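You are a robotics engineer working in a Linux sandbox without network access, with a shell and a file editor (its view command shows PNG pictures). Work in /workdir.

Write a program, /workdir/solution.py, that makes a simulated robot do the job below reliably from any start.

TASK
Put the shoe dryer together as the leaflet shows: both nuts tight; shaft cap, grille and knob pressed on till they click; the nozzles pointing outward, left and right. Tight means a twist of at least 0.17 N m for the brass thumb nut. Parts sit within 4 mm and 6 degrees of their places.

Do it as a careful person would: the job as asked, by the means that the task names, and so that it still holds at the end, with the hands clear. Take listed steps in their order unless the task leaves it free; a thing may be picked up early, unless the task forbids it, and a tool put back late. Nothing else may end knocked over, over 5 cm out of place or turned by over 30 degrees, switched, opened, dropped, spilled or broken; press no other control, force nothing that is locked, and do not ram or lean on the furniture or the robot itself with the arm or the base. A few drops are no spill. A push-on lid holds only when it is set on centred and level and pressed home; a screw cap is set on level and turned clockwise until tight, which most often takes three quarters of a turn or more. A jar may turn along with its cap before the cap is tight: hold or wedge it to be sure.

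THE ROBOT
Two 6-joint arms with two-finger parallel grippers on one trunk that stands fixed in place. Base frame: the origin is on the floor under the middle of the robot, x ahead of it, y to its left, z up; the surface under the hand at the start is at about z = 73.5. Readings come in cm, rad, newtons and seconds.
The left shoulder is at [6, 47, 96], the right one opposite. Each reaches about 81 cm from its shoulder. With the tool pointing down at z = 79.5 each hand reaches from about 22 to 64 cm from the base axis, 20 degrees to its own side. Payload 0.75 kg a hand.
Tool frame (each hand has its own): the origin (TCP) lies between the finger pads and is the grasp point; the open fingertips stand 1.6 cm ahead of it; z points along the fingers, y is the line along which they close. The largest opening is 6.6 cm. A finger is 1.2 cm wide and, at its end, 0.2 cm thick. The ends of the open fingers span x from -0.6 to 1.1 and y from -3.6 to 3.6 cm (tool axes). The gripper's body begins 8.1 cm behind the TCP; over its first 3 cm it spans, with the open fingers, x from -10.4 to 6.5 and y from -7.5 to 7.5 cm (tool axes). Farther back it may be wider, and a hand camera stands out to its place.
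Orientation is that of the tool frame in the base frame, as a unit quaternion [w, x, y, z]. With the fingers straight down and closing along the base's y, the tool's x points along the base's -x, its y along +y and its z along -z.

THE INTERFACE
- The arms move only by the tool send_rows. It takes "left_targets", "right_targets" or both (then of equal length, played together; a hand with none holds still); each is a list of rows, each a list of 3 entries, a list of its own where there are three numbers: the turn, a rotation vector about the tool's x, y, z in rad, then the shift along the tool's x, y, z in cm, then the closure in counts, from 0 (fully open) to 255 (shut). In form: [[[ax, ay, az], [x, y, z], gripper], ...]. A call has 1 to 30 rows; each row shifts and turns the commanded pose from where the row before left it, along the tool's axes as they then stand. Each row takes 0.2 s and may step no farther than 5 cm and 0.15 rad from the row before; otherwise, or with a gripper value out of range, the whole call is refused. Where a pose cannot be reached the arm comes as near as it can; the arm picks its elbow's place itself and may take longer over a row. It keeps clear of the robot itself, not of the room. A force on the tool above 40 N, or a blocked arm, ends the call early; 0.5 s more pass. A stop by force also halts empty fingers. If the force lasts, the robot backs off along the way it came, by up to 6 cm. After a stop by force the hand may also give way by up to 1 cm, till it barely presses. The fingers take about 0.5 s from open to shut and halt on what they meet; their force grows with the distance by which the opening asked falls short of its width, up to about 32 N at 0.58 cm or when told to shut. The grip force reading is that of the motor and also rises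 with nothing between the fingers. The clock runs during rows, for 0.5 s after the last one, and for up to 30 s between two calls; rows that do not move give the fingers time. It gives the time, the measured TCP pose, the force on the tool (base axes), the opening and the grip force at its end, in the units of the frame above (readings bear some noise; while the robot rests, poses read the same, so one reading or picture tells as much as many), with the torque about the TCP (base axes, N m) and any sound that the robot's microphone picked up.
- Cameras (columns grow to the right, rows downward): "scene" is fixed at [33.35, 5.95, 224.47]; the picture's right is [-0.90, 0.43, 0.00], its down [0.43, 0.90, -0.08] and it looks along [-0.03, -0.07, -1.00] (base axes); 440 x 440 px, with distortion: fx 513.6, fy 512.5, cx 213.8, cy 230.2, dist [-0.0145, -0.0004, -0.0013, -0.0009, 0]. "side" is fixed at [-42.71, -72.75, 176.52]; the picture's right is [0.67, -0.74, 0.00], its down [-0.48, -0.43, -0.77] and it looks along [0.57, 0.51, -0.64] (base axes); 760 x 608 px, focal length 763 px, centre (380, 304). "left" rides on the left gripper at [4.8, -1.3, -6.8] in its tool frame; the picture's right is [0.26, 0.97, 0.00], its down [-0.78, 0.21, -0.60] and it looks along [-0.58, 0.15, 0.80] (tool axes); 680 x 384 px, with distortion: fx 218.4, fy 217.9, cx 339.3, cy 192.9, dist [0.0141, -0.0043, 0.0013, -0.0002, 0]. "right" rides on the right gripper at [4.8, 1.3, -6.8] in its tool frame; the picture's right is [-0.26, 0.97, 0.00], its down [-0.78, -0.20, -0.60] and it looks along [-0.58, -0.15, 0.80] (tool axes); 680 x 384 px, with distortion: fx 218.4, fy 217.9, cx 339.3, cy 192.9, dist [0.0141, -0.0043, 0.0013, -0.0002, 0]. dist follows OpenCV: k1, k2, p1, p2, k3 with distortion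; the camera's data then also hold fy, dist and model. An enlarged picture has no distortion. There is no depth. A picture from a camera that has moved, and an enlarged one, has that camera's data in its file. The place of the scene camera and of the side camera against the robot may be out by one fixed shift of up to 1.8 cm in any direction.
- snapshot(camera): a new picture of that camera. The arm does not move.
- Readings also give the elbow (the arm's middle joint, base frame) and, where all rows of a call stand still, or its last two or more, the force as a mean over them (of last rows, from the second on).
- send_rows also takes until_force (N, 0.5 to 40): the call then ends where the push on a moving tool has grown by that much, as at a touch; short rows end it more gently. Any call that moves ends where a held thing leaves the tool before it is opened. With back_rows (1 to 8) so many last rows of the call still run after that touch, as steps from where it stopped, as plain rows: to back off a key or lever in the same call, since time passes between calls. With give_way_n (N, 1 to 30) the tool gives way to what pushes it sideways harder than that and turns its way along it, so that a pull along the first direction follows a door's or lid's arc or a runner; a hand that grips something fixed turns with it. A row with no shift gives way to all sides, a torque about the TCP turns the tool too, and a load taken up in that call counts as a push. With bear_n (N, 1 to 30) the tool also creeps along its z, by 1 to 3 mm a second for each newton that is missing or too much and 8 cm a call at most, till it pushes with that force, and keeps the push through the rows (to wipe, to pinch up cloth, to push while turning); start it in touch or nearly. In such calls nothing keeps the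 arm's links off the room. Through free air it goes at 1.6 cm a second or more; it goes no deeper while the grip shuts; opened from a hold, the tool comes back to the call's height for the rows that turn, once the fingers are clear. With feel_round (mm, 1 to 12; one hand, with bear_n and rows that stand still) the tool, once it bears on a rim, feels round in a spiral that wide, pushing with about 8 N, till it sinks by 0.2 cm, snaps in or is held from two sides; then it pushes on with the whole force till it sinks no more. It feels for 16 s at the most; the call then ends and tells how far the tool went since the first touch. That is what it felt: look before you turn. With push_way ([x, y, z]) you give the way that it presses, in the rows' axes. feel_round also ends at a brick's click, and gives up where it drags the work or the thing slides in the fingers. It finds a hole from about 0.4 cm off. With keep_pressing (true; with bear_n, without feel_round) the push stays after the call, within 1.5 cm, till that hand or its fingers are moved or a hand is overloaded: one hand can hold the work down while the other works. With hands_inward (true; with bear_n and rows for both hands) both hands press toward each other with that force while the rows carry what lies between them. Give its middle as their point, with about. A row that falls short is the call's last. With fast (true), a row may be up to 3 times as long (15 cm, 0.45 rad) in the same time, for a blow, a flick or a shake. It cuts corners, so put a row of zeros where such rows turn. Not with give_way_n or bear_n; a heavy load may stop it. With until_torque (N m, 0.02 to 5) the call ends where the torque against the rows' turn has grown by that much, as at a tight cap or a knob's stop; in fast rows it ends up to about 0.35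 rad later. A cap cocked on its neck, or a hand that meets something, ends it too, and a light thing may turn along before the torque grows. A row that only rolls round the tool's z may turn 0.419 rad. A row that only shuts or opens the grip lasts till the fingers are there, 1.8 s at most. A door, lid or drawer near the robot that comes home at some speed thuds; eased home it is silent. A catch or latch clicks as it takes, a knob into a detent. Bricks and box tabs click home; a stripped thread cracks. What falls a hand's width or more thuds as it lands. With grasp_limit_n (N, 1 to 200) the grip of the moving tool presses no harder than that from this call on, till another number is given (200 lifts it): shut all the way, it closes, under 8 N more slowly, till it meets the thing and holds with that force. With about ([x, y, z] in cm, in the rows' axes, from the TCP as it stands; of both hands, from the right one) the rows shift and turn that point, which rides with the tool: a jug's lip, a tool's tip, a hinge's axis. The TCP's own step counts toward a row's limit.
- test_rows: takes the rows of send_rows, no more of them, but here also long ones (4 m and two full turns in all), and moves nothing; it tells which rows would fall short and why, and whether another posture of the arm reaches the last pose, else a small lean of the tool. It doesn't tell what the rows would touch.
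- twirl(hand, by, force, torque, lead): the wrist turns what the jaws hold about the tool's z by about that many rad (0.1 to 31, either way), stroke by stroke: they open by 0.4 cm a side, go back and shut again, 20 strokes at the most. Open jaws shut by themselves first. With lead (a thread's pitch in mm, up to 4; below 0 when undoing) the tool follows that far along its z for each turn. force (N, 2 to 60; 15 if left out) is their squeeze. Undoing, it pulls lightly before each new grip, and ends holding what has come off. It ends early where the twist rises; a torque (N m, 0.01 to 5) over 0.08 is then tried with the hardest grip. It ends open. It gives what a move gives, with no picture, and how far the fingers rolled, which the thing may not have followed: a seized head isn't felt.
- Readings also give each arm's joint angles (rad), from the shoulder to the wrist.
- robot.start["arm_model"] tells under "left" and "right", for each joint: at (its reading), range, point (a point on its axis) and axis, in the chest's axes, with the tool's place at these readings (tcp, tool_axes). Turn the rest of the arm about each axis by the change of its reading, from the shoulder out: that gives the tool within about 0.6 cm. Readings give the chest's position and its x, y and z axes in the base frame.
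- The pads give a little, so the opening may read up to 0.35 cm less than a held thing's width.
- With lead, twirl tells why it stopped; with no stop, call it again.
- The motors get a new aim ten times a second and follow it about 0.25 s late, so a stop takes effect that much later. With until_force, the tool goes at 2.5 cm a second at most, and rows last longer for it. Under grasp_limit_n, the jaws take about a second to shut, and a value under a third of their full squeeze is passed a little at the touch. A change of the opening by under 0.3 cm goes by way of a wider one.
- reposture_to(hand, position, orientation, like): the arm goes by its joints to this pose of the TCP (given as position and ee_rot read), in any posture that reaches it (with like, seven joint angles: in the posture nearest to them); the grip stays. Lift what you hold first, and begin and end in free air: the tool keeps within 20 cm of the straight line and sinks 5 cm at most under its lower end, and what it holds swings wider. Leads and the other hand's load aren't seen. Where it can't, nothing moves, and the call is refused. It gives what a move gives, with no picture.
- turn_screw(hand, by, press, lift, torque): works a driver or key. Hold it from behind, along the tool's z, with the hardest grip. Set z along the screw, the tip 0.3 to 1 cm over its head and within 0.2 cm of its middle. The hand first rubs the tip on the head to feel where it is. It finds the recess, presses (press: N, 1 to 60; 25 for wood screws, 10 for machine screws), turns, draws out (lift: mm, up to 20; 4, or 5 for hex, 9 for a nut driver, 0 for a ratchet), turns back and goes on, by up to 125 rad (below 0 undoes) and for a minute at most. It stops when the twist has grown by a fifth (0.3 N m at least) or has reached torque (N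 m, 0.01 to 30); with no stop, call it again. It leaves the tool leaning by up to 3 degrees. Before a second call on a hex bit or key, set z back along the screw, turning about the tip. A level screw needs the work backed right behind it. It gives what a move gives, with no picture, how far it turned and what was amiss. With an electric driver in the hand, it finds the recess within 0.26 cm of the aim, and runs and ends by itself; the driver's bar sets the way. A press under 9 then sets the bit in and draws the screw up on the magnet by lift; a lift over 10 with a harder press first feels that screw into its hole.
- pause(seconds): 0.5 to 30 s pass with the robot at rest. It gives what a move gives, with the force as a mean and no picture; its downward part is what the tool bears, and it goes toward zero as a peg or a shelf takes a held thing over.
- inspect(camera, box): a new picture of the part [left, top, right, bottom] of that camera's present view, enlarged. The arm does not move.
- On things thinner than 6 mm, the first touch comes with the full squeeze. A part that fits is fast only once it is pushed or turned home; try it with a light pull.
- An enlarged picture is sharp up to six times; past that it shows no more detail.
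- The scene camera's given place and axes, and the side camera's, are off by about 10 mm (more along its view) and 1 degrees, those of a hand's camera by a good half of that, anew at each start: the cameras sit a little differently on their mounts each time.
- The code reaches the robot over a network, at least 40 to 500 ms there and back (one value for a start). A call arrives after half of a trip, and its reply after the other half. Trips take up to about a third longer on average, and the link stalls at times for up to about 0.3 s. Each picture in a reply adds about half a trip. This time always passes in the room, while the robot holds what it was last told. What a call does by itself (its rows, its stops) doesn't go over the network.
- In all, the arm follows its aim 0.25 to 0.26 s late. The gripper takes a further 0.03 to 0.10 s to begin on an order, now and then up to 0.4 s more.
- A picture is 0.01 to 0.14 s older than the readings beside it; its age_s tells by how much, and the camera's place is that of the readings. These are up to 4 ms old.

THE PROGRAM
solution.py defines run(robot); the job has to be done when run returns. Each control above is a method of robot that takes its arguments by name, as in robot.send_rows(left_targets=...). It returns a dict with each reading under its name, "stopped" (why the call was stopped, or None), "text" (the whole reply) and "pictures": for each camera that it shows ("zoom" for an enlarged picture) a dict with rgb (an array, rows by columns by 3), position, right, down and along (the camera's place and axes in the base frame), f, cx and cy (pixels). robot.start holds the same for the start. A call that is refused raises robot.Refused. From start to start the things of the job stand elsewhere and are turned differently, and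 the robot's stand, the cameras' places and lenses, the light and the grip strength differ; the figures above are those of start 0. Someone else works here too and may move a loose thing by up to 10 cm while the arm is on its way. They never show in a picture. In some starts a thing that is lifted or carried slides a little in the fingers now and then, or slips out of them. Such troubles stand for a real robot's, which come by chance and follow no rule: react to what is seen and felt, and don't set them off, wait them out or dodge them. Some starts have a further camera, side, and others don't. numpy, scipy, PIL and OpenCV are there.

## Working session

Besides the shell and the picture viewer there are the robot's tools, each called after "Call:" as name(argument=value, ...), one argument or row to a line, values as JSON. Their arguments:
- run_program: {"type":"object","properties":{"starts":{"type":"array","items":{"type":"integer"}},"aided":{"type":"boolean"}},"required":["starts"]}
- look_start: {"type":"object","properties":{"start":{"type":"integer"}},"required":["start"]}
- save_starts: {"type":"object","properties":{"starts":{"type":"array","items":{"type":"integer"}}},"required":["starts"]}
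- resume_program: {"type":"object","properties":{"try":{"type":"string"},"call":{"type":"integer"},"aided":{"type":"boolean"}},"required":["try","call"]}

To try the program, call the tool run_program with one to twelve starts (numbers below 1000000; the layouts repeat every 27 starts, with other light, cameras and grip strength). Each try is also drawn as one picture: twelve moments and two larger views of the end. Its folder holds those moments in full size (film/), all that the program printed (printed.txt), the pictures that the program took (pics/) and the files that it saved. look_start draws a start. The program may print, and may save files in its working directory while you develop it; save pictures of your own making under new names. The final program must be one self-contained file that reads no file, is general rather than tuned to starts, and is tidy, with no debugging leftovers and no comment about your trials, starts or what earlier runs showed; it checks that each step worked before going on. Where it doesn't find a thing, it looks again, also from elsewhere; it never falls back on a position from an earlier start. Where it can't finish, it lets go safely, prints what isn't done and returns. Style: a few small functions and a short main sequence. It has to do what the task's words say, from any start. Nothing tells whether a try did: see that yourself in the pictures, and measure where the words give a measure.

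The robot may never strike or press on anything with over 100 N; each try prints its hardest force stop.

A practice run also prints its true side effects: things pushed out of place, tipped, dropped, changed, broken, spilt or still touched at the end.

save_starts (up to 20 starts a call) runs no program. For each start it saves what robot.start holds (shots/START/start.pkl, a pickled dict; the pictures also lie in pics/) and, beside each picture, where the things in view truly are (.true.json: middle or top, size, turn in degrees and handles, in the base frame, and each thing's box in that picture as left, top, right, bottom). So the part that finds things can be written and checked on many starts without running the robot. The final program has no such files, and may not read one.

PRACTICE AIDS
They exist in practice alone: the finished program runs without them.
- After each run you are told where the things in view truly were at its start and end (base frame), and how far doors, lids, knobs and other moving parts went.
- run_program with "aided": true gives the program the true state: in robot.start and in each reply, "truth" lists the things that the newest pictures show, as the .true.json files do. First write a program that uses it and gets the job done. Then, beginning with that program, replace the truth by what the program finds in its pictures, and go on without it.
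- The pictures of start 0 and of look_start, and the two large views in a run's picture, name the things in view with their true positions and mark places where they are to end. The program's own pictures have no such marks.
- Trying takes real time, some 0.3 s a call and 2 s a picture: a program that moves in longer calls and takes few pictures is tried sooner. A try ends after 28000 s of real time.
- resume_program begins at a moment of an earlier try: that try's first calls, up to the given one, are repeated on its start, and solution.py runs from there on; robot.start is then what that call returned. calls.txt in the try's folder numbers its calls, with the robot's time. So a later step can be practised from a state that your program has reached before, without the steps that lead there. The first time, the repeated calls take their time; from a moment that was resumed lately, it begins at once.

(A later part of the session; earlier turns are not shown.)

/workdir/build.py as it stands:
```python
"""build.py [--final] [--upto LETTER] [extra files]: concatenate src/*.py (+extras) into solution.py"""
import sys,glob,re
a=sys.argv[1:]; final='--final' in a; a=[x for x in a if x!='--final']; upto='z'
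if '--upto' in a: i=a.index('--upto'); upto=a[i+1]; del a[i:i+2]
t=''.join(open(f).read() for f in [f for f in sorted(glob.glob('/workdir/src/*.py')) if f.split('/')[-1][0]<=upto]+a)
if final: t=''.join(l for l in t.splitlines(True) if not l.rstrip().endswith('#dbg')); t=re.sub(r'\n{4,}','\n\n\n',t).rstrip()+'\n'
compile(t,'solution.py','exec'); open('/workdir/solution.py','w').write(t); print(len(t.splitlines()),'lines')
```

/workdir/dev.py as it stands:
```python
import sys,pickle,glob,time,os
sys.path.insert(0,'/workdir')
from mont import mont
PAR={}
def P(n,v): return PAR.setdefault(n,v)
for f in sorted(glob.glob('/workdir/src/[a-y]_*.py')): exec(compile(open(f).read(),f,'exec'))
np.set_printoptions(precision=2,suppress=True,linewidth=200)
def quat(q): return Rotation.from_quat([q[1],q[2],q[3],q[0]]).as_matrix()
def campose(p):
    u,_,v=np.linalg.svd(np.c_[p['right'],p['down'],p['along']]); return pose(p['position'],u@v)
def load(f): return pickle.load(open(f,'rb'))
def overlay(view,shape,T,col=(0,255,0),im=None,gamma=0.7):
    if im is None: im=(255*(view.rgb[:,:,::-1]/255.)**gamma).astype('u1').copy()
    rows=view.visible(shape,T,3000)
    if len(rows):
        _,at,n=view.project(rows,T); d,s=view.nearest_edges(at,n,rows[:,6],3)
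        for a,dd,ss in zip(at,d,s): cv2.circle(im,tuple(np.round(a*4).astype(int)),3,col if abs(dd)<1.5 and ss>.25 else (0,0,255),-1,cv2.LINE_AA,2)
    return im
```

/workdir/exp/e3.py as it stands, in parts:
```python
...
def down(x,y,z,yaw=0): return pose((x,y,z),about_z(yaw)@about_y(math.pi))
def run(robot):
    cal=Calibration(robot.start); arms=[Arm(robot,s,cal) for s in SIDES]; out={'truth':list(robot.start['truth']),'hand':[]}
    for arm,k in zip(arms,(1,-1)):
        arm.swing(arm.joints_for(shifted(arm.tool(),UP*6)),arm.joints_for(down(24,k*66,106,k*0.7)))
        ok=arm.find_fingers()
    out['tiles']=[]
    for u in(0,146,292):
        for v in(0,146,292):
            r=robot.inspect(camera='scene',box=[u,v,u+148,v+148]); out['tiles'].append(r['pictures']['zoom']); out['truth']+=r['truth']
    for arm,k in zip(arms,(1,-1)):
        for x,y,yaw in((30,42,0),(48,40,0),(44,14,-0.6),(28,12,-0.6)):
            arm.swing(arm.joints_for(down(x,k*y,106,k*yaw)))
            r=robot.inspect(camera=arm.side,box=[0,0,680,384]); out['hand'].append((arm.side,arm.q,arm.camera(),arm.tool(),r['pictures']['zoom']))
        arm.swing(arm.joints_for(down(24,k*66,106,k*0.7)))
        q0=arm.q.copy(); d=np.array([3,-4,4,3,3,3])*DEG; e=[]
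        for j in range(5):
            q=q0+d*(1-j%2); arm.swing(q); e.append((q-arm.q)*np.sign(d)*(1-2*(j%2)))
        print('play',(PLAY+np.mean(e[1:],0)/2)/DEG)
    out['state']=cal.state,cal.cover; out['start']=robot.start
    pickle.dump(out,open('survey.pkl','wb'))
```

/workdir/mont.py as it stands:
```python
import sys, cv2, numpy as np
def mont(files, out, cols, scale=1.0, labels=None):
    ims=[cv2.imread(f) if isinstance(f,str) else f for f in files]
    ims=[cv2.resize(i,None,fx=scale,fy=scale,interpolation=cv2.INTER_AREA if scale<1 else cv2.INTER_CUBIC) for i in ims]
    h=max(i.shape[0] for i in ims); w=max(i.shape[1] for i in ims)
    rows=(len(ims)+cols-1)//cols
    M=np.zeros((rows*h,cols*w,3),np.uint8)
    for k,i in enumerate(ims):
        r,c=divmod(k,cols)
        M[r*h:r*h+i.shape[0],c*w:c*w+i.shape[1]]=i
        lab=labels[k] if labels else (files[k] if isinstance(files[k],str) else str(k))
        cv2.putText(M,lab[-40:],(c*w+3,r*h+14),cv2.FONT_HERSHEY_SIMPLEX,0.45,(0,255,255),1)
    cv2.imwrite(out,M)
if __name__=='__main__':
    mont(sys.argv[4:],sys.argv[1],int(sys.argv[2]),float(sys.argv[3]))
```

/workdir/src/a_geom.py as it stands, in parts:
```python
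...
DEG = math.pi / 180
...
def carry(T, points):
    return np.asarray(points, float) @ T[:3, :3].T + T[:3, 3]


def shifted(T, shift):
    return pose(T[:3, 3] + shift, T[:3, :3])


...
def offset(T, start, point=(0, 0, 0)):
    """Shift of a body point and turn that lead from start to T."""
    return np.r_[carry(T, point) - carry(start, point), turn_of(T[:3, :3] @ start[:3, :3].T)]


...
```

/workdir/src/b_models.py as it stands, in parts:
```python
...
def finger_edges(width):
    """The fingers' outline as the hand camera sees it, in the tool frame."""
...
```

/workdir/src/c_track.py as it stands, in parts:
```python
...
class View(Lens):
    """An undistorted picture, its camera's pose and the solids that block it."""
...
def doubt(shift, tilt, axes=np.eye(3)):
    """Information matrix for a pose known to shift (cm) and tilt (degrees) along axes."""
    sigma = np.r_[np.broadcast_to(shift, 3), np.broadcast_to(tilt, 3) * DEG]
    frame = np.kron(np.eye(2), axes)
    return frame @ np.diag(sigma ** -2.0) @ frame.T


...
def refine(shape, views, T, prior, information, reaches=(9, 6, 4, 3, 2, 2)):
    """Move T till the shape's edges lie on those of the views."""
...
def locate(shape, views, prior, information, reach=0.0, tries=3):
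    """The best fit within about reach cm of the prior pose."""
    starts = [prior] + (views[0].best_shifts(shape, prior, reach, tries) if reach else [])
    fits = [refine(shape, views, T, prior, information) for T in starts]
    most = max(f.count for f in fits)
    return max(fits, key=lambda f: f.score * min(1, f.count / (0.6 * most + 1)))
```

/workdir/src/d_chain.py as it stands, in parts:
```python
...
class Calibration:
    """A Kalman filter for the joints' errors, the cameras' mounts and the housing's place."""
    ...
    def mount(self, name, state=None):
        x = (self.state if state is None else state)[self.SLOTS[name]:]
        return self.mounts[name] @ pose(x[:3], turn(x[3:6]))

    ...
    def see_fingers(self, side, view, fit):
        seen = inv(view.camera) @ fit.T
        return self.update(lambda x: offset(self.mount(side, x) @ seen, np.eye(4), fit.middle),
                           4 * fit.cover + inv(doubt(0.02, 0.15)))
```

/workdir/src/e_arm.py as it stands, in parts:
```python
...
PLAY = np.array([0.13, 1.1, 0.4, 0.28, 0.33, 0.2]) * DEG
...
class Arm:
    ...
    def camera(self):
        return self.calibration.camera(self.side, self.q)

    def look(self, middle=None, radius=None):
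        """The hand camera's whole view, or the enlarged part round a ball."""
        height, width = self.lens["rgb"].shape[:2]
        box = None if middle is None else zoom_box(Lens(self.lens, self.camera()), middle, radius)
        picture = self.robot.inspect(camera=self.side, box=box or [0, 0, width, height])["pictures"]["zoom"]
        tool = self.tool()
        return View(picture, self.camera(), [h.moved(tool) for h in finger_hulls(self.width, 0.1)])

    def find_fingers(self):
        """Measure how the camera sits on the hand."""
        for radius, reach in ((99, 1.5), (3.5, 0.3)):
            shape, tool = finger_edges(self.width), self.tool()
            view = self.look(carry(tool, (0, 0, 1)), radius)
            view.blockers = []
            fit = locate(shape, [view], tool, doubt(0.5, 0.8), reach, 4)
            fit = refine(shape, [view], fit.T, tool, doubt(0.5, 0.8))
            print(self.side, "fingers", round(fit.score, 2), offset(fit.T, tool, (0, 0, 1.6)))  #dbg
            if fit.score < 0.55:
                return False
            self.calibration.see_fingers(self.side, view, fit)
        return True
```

Call:
run_program(
  starts=[0,1,2],
  aided=true,
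)

```text
start 0: the program ran to its end; ended at 82 s after 45 calls; force stops 0; side effects: none; picture: runs/010_start0/film.png
truly, at the start (base frame, cm): dryer housing middle [41.8, -4.6, 77.5], turned -83.0 degrees; yellow fan wheel middle [27.2, -5.1, 74.6], turned -95.0 degrees; blue filter middle [26.5, 39.0, 76.5], turned -4.0 degrees; green charcoal pot middle [34.5, 23.5, 75.6], turned -85.0 degrees; blue filter middle [26.2, 34.6, 76.5], turned -4.0 degrees; green charcoal pot middle [26.1, 21.5, 75.6], turned 157.0 degrees; dryer lid middle [48.9, 26.8, 74.8], turned -86.0 degrees; long air tube middle [60.8, -31.9, 80.6], turned 93.0 degrees; orange nozzle middle [42.1, -23.0, 77.9], turned 180.0 degrees; long air tube middle [54.6, -23.8, 80.6], turned -57.0 degrees; orange nozzle middle [34.3, -25.0, 77.1], turned -85.0 degrees; short air tube middle [26.4, -28.9, 77.6], turned -129.0 degrees; orange nozzle middle [32.4, -44.1, 77.1], turned 130.0 degrees; short air tube middle [61.6, -14.4, 77.6], turned 8.0 degrees; orange nozzle middle [59.3, -48.9, 77.1], turned 171.0 degrees; red shaft cap middle [31.1, 18.8, 74.2], turned 100.0 degrees
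truly, at the end (base frame, cm): dryer housing middle [41.8, -4.6, 77.5], turned -83.0 degrees; yellow fan wheel middle [27.2, -5.1, 74.6], turned -95.0 degrees; blue filter middle [26.5, 39.0, 76.5], turned -4.0 degrees; green charcoal pot middle [34.5, 23.5, 75.6], turned -85.0 degrees; blue filter middle [26.2, 34.6, 76.5], turned -4.0 degrees; green charcoal pot middle [26.1, 21.5, 75.6], turned 157.0 degrees; dryer lid middle [48.9, 26.8, 74.8], turned -86.0 degrees; long air tube middle [60.8, -31.9, 80.6], turned 93.0 degrees; orange nozzle middle [42.1, -23.0, 77.9], turned 180.0 degrees; long air tube middle [54.6, -23.8, 80.6], turned -57.0 degrees; orange nozzle middle [34.3, -25.0, 77.1], turned -85.0 degrees; short air tube middle [26.4, -28.9, 77.6], turned -129.0 degrees; orange nozzle middle [32.4, -44.1, 77.1], turned 130.0 degrees; short air tube middle [61.6, -14.4, 77.6], turned 8.0 degrees; orange nozzle middle [59.3, -48.9, 77.1], turned 171.0 degrees; red shaft cap middle [31.1, 18.8, 74.2], turned 100.0 degrees
left fingers 0.75 [-0.43  0.69 -0.15 -0.    0.   -0.  ]
left fingers 0.77 [-0.01  0.01  0.01 -0.   -0.   -0.  ]
right fingers 0.59 [-0.3   0.15  0.06  0.    0.   -0.01]
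right fingers 0.6 [-0.06 -0.01  0.13 -0.    0.   -0.  ]
play [0.07 0.61 0.28 0.26 0.45 0.1 ]
play [0.22 0.67 0.31 0.2  0.49 0.2 ]

start 1: the program ran to its end; ended at 62 s after 44 calls; force stops 0; side effects: none; picture: runs/010_start1/film.png
truly, at the start (base frame, cm): dryer housing middle [49.8, -9.2, 77.5], turned -94.0 degrees; yellow fan wheel middle [35.2, -9.5, 74.6], turned 17.0 degrees; blue filter middle [34.8, 35.3, 76.5], turned -16.0 degrees; green charcoal pot middle [34.4, 12.9, 75.6], turned 128.0 degrees; blue filter middle [33.6, 31.0, 76.5], turned -16.0 degrees; green charcoal pot middle [35.0, -0.6, 75.6], turned 81.0 degrees; dryer lid middle [51.2, 22.3, 74.8], turned -84.0 degrees; long air tube middle [70.7, -29.1, 80.6], turned -62.0 degrees; orange nozzle middle [29.8, -22.5, 77.1], turned -119.0 degrees; long air tube middle [63.6, -36.4, 80.6], turned -44.0 degrees; orange nozzle middle [39.8, -36.7, 77.1], turned 97.0 degrees; short air tube middle [73.1, -46.0, 77.6], turned 122.0 degrees; orange nozzle middle [48.3, -39.5, 77.9], turned -19.0 degrees; short air tube middle [64.2, -24.1, 77.6], turned 5.0 degrees; orange nozzle middle [46.9, -64.5, 75.0], turned -57.0 degrees; red shaft cap middle [29.1, -2.9, 74.2], turned 136.0 degrees
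truly, at the end (base frame, cm): dryer housing middle [49.8, -9.2, 77.5], turned -94.0 degrees; yellow fan wheel middle [35.2, -9.5, 74.6], turned 17.0 degrees; blue filter middle [34.8, 35.3, 76.5], turned -16.0 degrees; green charcoal pot middle [34.4, 12.9, 75.6], turned 128.0 degrees; blue filter middle [33.6, 31.0, 76.5], turned -16.0 degrees; green charcoal pot middle [35.0, -0.6, 75.6], turned 81.0 degrees; dryer lid middle [51.2, 22.3, 74.8], turned -84.0 degrees; long air tube middle [70.7, -29.1, 80.6], turned -62.0 degrees; orange nozzle middle [29.8, -22.5, 77.1], turned -119.0 degrees; long air tube middle [63.6, -36.4, 80.6], turned -44.0 degrees; orange nozzle middle [39.8, -36.7, 77.1], turned 97.0 degrees; short air tube middle [73.1, -46.0, 77.6], turned 122.0 degrees; orange nozzle middle [48.3, -39.5, 77.9], turned -19.0 degrees; short air tube middle [64.2, -24.1, 77.6], turned 5.0 degrees; orange nozzle middle [46.9, -64.5, 75.0], turned -57.0 degrees; red shaft cap middle [29.1, -2.9, 74.2], turned 136.0 degrees
left fingers 0.8 [-0.59 -0.34  0.42 -0.01  0.01 -0.  ]
left fingers 0.77 [-0.02  0.   -0.01 -0.    0.   -0.  ]
right fingers 0.88 [ 0.    0.19  0.57  0.    0.   -0.  ]
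right fingers 0.93 [ 0.01 -0.01 -0.05  0.   -0.   -0.  ]
play [0.03 0.7  0.51 0.35 0.41 0.07]
play [0.15 0.77 0.54 0.23 0.33 0.13]

start 2: the program ran to its end; ended at 65 s after 44 calls; force stops 0; side effects: none; picture: runs/010_start2/film.png
truly, at the start (base frame, cm): dryer housing middle [44.0, 6.5, 77.5], turned -90.0 degrees; yellow fan wheel middle [58.0, 1.8, 74.6], turned -73.0 degrees; blue filter middle [34.5, 37.1, 76.5], turned -31.0 degrees; green charcoal pot middle [29.4, -0.1, 75.6], turned -158.0 degrees; blue filter middle [32.2, 33.3, 76.5], turned -31.0 degrees; green charcoal pot middle [23.1, 18.3, 75.6], turned 163.0 degrees; dryer lid middle [55.6, 38.6, 74.8], turned -89.0 degrees; long air tube middle [30.3, -24.8, 80.6], turned 1.0 degrees; orange nozzle middle [46.5, -11.9, 77.9], turned -145.0 degrees; long air tube middle [66.8, -11.3, 80.6], turned 71.0 degrees; orange nozzle middle [53.2, -16.5, 77.1], turned -80.0 degrees; short air tube middle [60.6, -19.4, 77.6], turned -15.0 degrees; orange nozzle middle [53.5, -25.6, 77.1], turned -64.0 degrees; short air tube middle [35.9, -16.1, 77.6], turned 123.0 degrees; orange nozzle middle [50.0, -42.2, 77.1], turned -108.0 degrees; red shaft cap middle [32.9, 24.0, 74.2], turned -63.0 degrees
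truly, at the end (base frame, cm): dryer housing middle [44.0, 6.5, 77.5], turned -90.0 degrees; yellow fan wheel middle [58.0, 1.8, 74.6], turned -73.0 degrees; blue filter middle [34.5, 37.1, 76.5], turned -31.0 degrees; green charcoal pot middle [29.4, -0.1, 75.6], turned -158.0 degrees; blue filter middle [32.2, 33.3, 76.5], turned -31.0 degrees; green charcoal pot middle [23.1, 18.3, 75.6], turned 163.0 degrees; dryer lid middle [55.6, 38.6, 74.8], turned -89.0 degrees; long air tube middle [30.3, -24.8, 80.6], turned 1.0 degrees; orange nozzle middle [46.5, -11.9, 77.9], turned -145.0 degrees; long air tube middle [66.8, -11.3, 80.6], turned 71.0 degrees; orange nozzle middle [53.2, -16.5, 77.1], turned -80.0 degrees; short air tube middle [60.6, -19.4, 77.6], turned -15.0 degrees; orange nozzle middle [53.5, -25.6, 77.1], turned -64.0 degrees; short air tube middle [35.9, -16.1, 77.6], turned 123.0 degrees; orange nozzle middle [50.0, -42.2, 77.1], turned -108.0 degrees; red shaft cap middle [32.9, 24.0, 74.2], turned -63.0 degrees
left fingers 0.54 [-0.39 -0.41  0.02 -0.01 -0.01  0.01]
right fingers 0.91 [-0.5   0.21  0.67  0.    0.01  0.  ]
right fingers 0.94 [-0.01  0.01  0.    0.    0.    0.  ]
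play [ 0.15  0.66  0.53  0.23  0.31 -0.03]
play [0.2  0.6  0.5  0.21 0.27 0.32]
```

```bash
cd /workdir && cat >> dev.py <<'EOF'
def merge(tiles,k=3):
    f=tiles[0]['f']; n=440*k
    cx=max(t['cx'] for t in tiles); cy=max(t['cy'] for t in tiles); rgb=np.zeros((n,n,3),'u1')
    for t in tiles:
        s=f/t['f']; M=np.array([[s,0,cx-s*t['cx']],[0,s,cy-s*t['cy']]])
        cv2.warpAffine(t['rgb'],M,(n,n),rgb,cv2.INTER_LINEAR,cv2.BORDER_TRANSPARENT)
    return dict(tiles[0],rgb=rgb,f=f,cx=cx,cy=cy)
EOF
rm -f v/a.png; ls runs/010_start2/pics | head -30 | tr '\n' ' '; python3 -c "
from dev import *
ims=[]
for s in(0,1):
    o=load(f'runs/010_start{s}/survey.pkl'); ims.append(cv2.resize(merge(o['tiles'])['rgb'][:,:,::-1],(760,760),interpolation=cv2.INTER_AREA))
    print([(round(t['cx']),round(t['cy']),round(t['f']),t['rgb'].mean().round()) for t in o['tiles']])
f=sorted(glob.glob('runs/010_start2/pics/*zoom*.png'))[0]; g=sorted(glob.glob('runs/010_start0/pics/*zoom*.png'))[2]
a=np.hstack(ims); b=np.hstack([cv2.resize(cv2.imread(x),(760,430)) for x in (f,g)]); cv2.imwrite('v/a.png',np.vstack([a,b]))
"
```

```text
000_left.json 000_left.png 000_right.json 000_right.png 000_scene.json 000_scene.png 000_side.json 000_side.png 003_zoom.json 003_zoom.png 007_zoom.json 007_zoom.png 008_zoom.json 008_zoom.png 009_zoom.json 009_zoom.png 010_zoom.json 010_zoom.png 011_zoom.json 011_zoom.png 012_zoom.json 012_zoom.png 013_zoom.json 013_zoom.png 014_zoom.json 014_zoom.png 015_zoom.json 015_zoom.png 016_zoom.json 016_zoom.png [(634, 683, 1517, np.float64(145.0)), (634, 250, 1521, np.float64(141.0)), (632, -182, 1511, np.float64(129.0)), (201, 683, 1519, np.float64(106.0)), (201, 250, 1523, np.float64(98.0)), (201, -183, 1514, np.float64(132.0)), (-231, 682, 1513, np.float64(89.0)), (-231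, 250, 1517, np.float64(70.0)), (-229, -182, 1506, np.float64(62.0))]
[(634, 683, 1613, np.float64(91.0)), (634, 250, 1616, np.float64(126.0)), (633, -183, 1607, np.float64(80.0)), (201, 684, 1615, np.float64(86.0)), (201, 250, 1618, np.float64(90.0)), (201, -183, 1610, np.float64(65.0)), (-231, 683, 1610, np.float64(111.0)), (-232, 250, 1613, np.float64(105.0)), (-230, -182, 1602, np.float64(56.0))]
```

View /workdir/v/a.png

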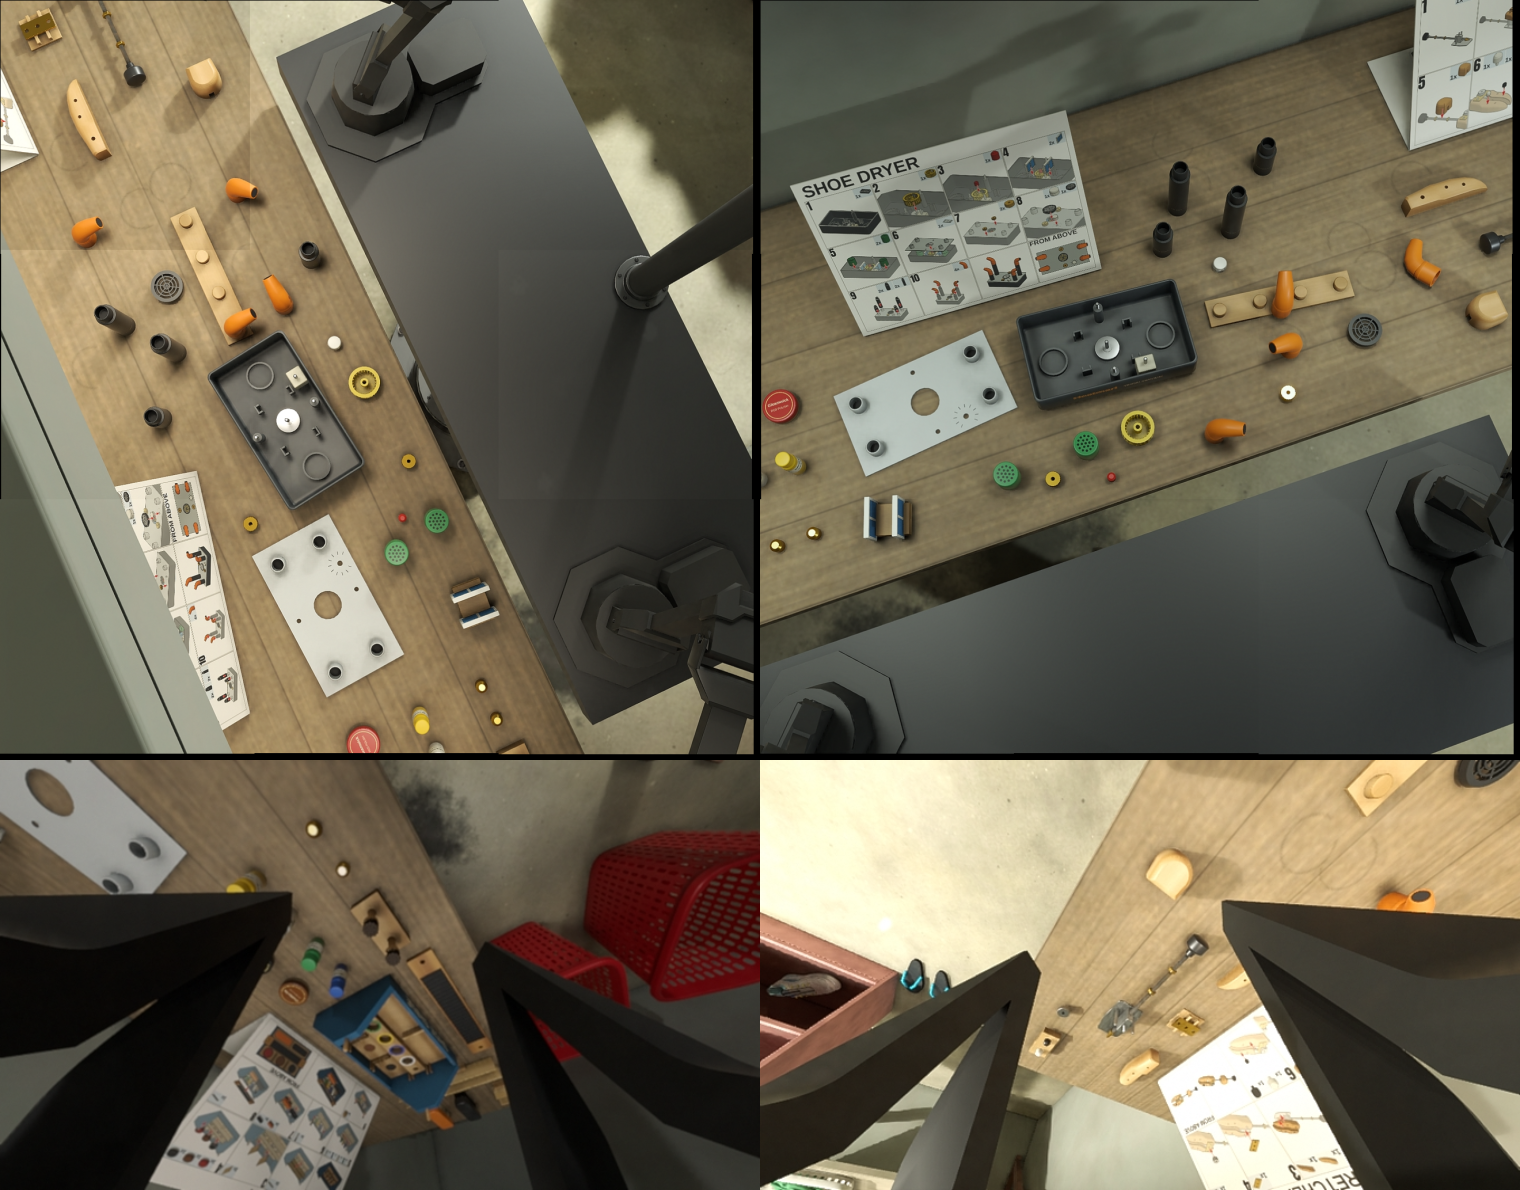

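```bash
cd /workdir && cat >> dev.py <<'EOF'
import json
def pic(f):
    p=json.load(open(f[:-4]+'.json')); p={k:(np.array(v) if isinstance(v,list) else v) for k,v in p.items()}; p['rgb']=cv2.imread(f)[:,:,::-1]; return p
EOF
cat runs/010_start0/pics/003_zoom.json; cat > t13.py <<'EOF'
from dev import *
ims=[]
for s,i,h in((0,2,'right'),(2,0,'left')):
    o=load(f'runs/010_start{s}/survey.pkl'); C=Calibration(o['start']); p=pic(sorted(glob.glob(f'runs/010_start{s}/pics/*zoom*.png'))[i])
    v=View(p,C.mount(h)); S=finger_edges(6.6); T=np.eye(4)
    F=locate(S,[v],T,doubt(.5,.8),1.5,4); 
    for k in range(3): F=refine(S,[v],F.T,T,doubt(.5,.8)); print(F.score,offset(F.T,T,(0,0,1.6))*[1,1,1,57,57,57],v.faint)
    ims.append(cv2.resize(overlay(v,S,F.T)[80:300,160:560],None,fx=2,fy=2))
mont(ims,'v/a.png',2)
EOF
rm -f v/a.png; python3 t13.py
```

```text
0.48076723979434166 [ 0.17 -0.03  0.23 -0.1   0.28 -0.21] 0.018
0.48096656229881335 [ 0.17 -0.03  0.23 -0.1   0.27 -0.22] 0.018
0.4809441447345201 [ 0.17 -0.03  0.23 -0.1   0.27 -0.22] 0.018
0.5385111366716128 [ 0.57 -0.06 -0.02  0.88 -0.03 -0.43] 0.021907713403492794
0.5385396908117489 [ 0.57 -0.06 -0.02  0.88 -0.03 -0.43] 0.021907713403492794
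0.5354736986102921 [ 0.56 -0.07 -0.    0.88 -0.03 -0.46] 0.021907713403492794cat: runs/010_start0/pics/003_zoom.json: No such file or directory
```

View /workdir/v/a.png

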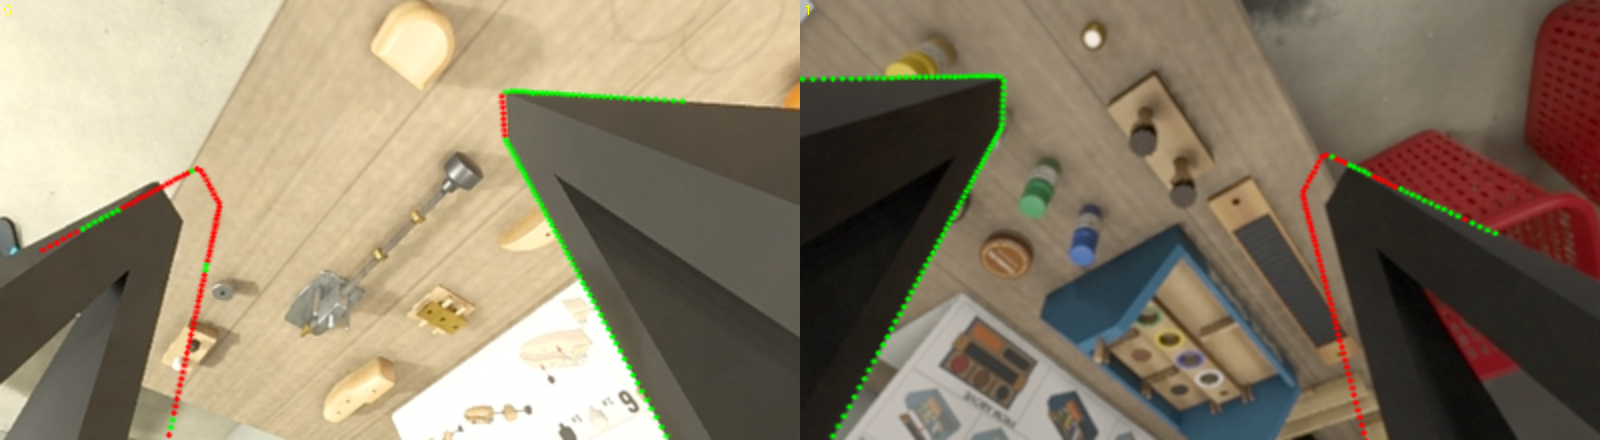

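```bash
cd /workdir && python3 - <<'EOF'
s=open('/workdir/src/e_arm.py').read()
old=s[s.index('        for radius, reach in ((99'):]
new='''        for radius, reach, depths in ((99, 1.5, np.arange(-3, 4) * 0.5), (3.5, 0.2, [0])):
            shape, tool = finger_edges(self.width), self.tool()
            view = self.look(carry(tool, (0, 0, 1)), radius)
            view.blockers = []
            fits = [locate(shape, [view], shifted(tool, d * view.camera[:3, 2]), doubt(0.6, 0.8), reach) for d in depths]
            fit = refine(shape, [view], max(fits, key=lambda f: f.score).T, tool, doubt(0.6, 0.8))
            print(self.side, "fingers", round(fit.score, 2), offset(fit.T, tool, (0, 0, 1.6))[:3])  #dbg
            if fit.score < 0.66:
                return False
            self.calibration.see_fingers(self.side, view, fit)
        return True
'''
open('/workdir/src/e_arm.py','w').write(s.replace(old,new))
s=open('/workdir/exp/e3.py').read()
s=s.replace('k*0.7','0').replace("print('play',(PLAY+np.mean(e[1:],0)/2)/DEG)","out[arm.side+'play']=(PLAY+np.mean(e[1:],0)/2)/DEG")
s=s.replace("def run(robot):","def run(robot):\n    import sys; sys.stdout=open('log.txt','w')")
open('/workdir/exp/e3.py','w').write(s+"    sys.stdout.close(); sys.stdout=sys.__stdout__\n")
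EOF
python3 build.py exp/e3.py
```

```text
776 lines
```

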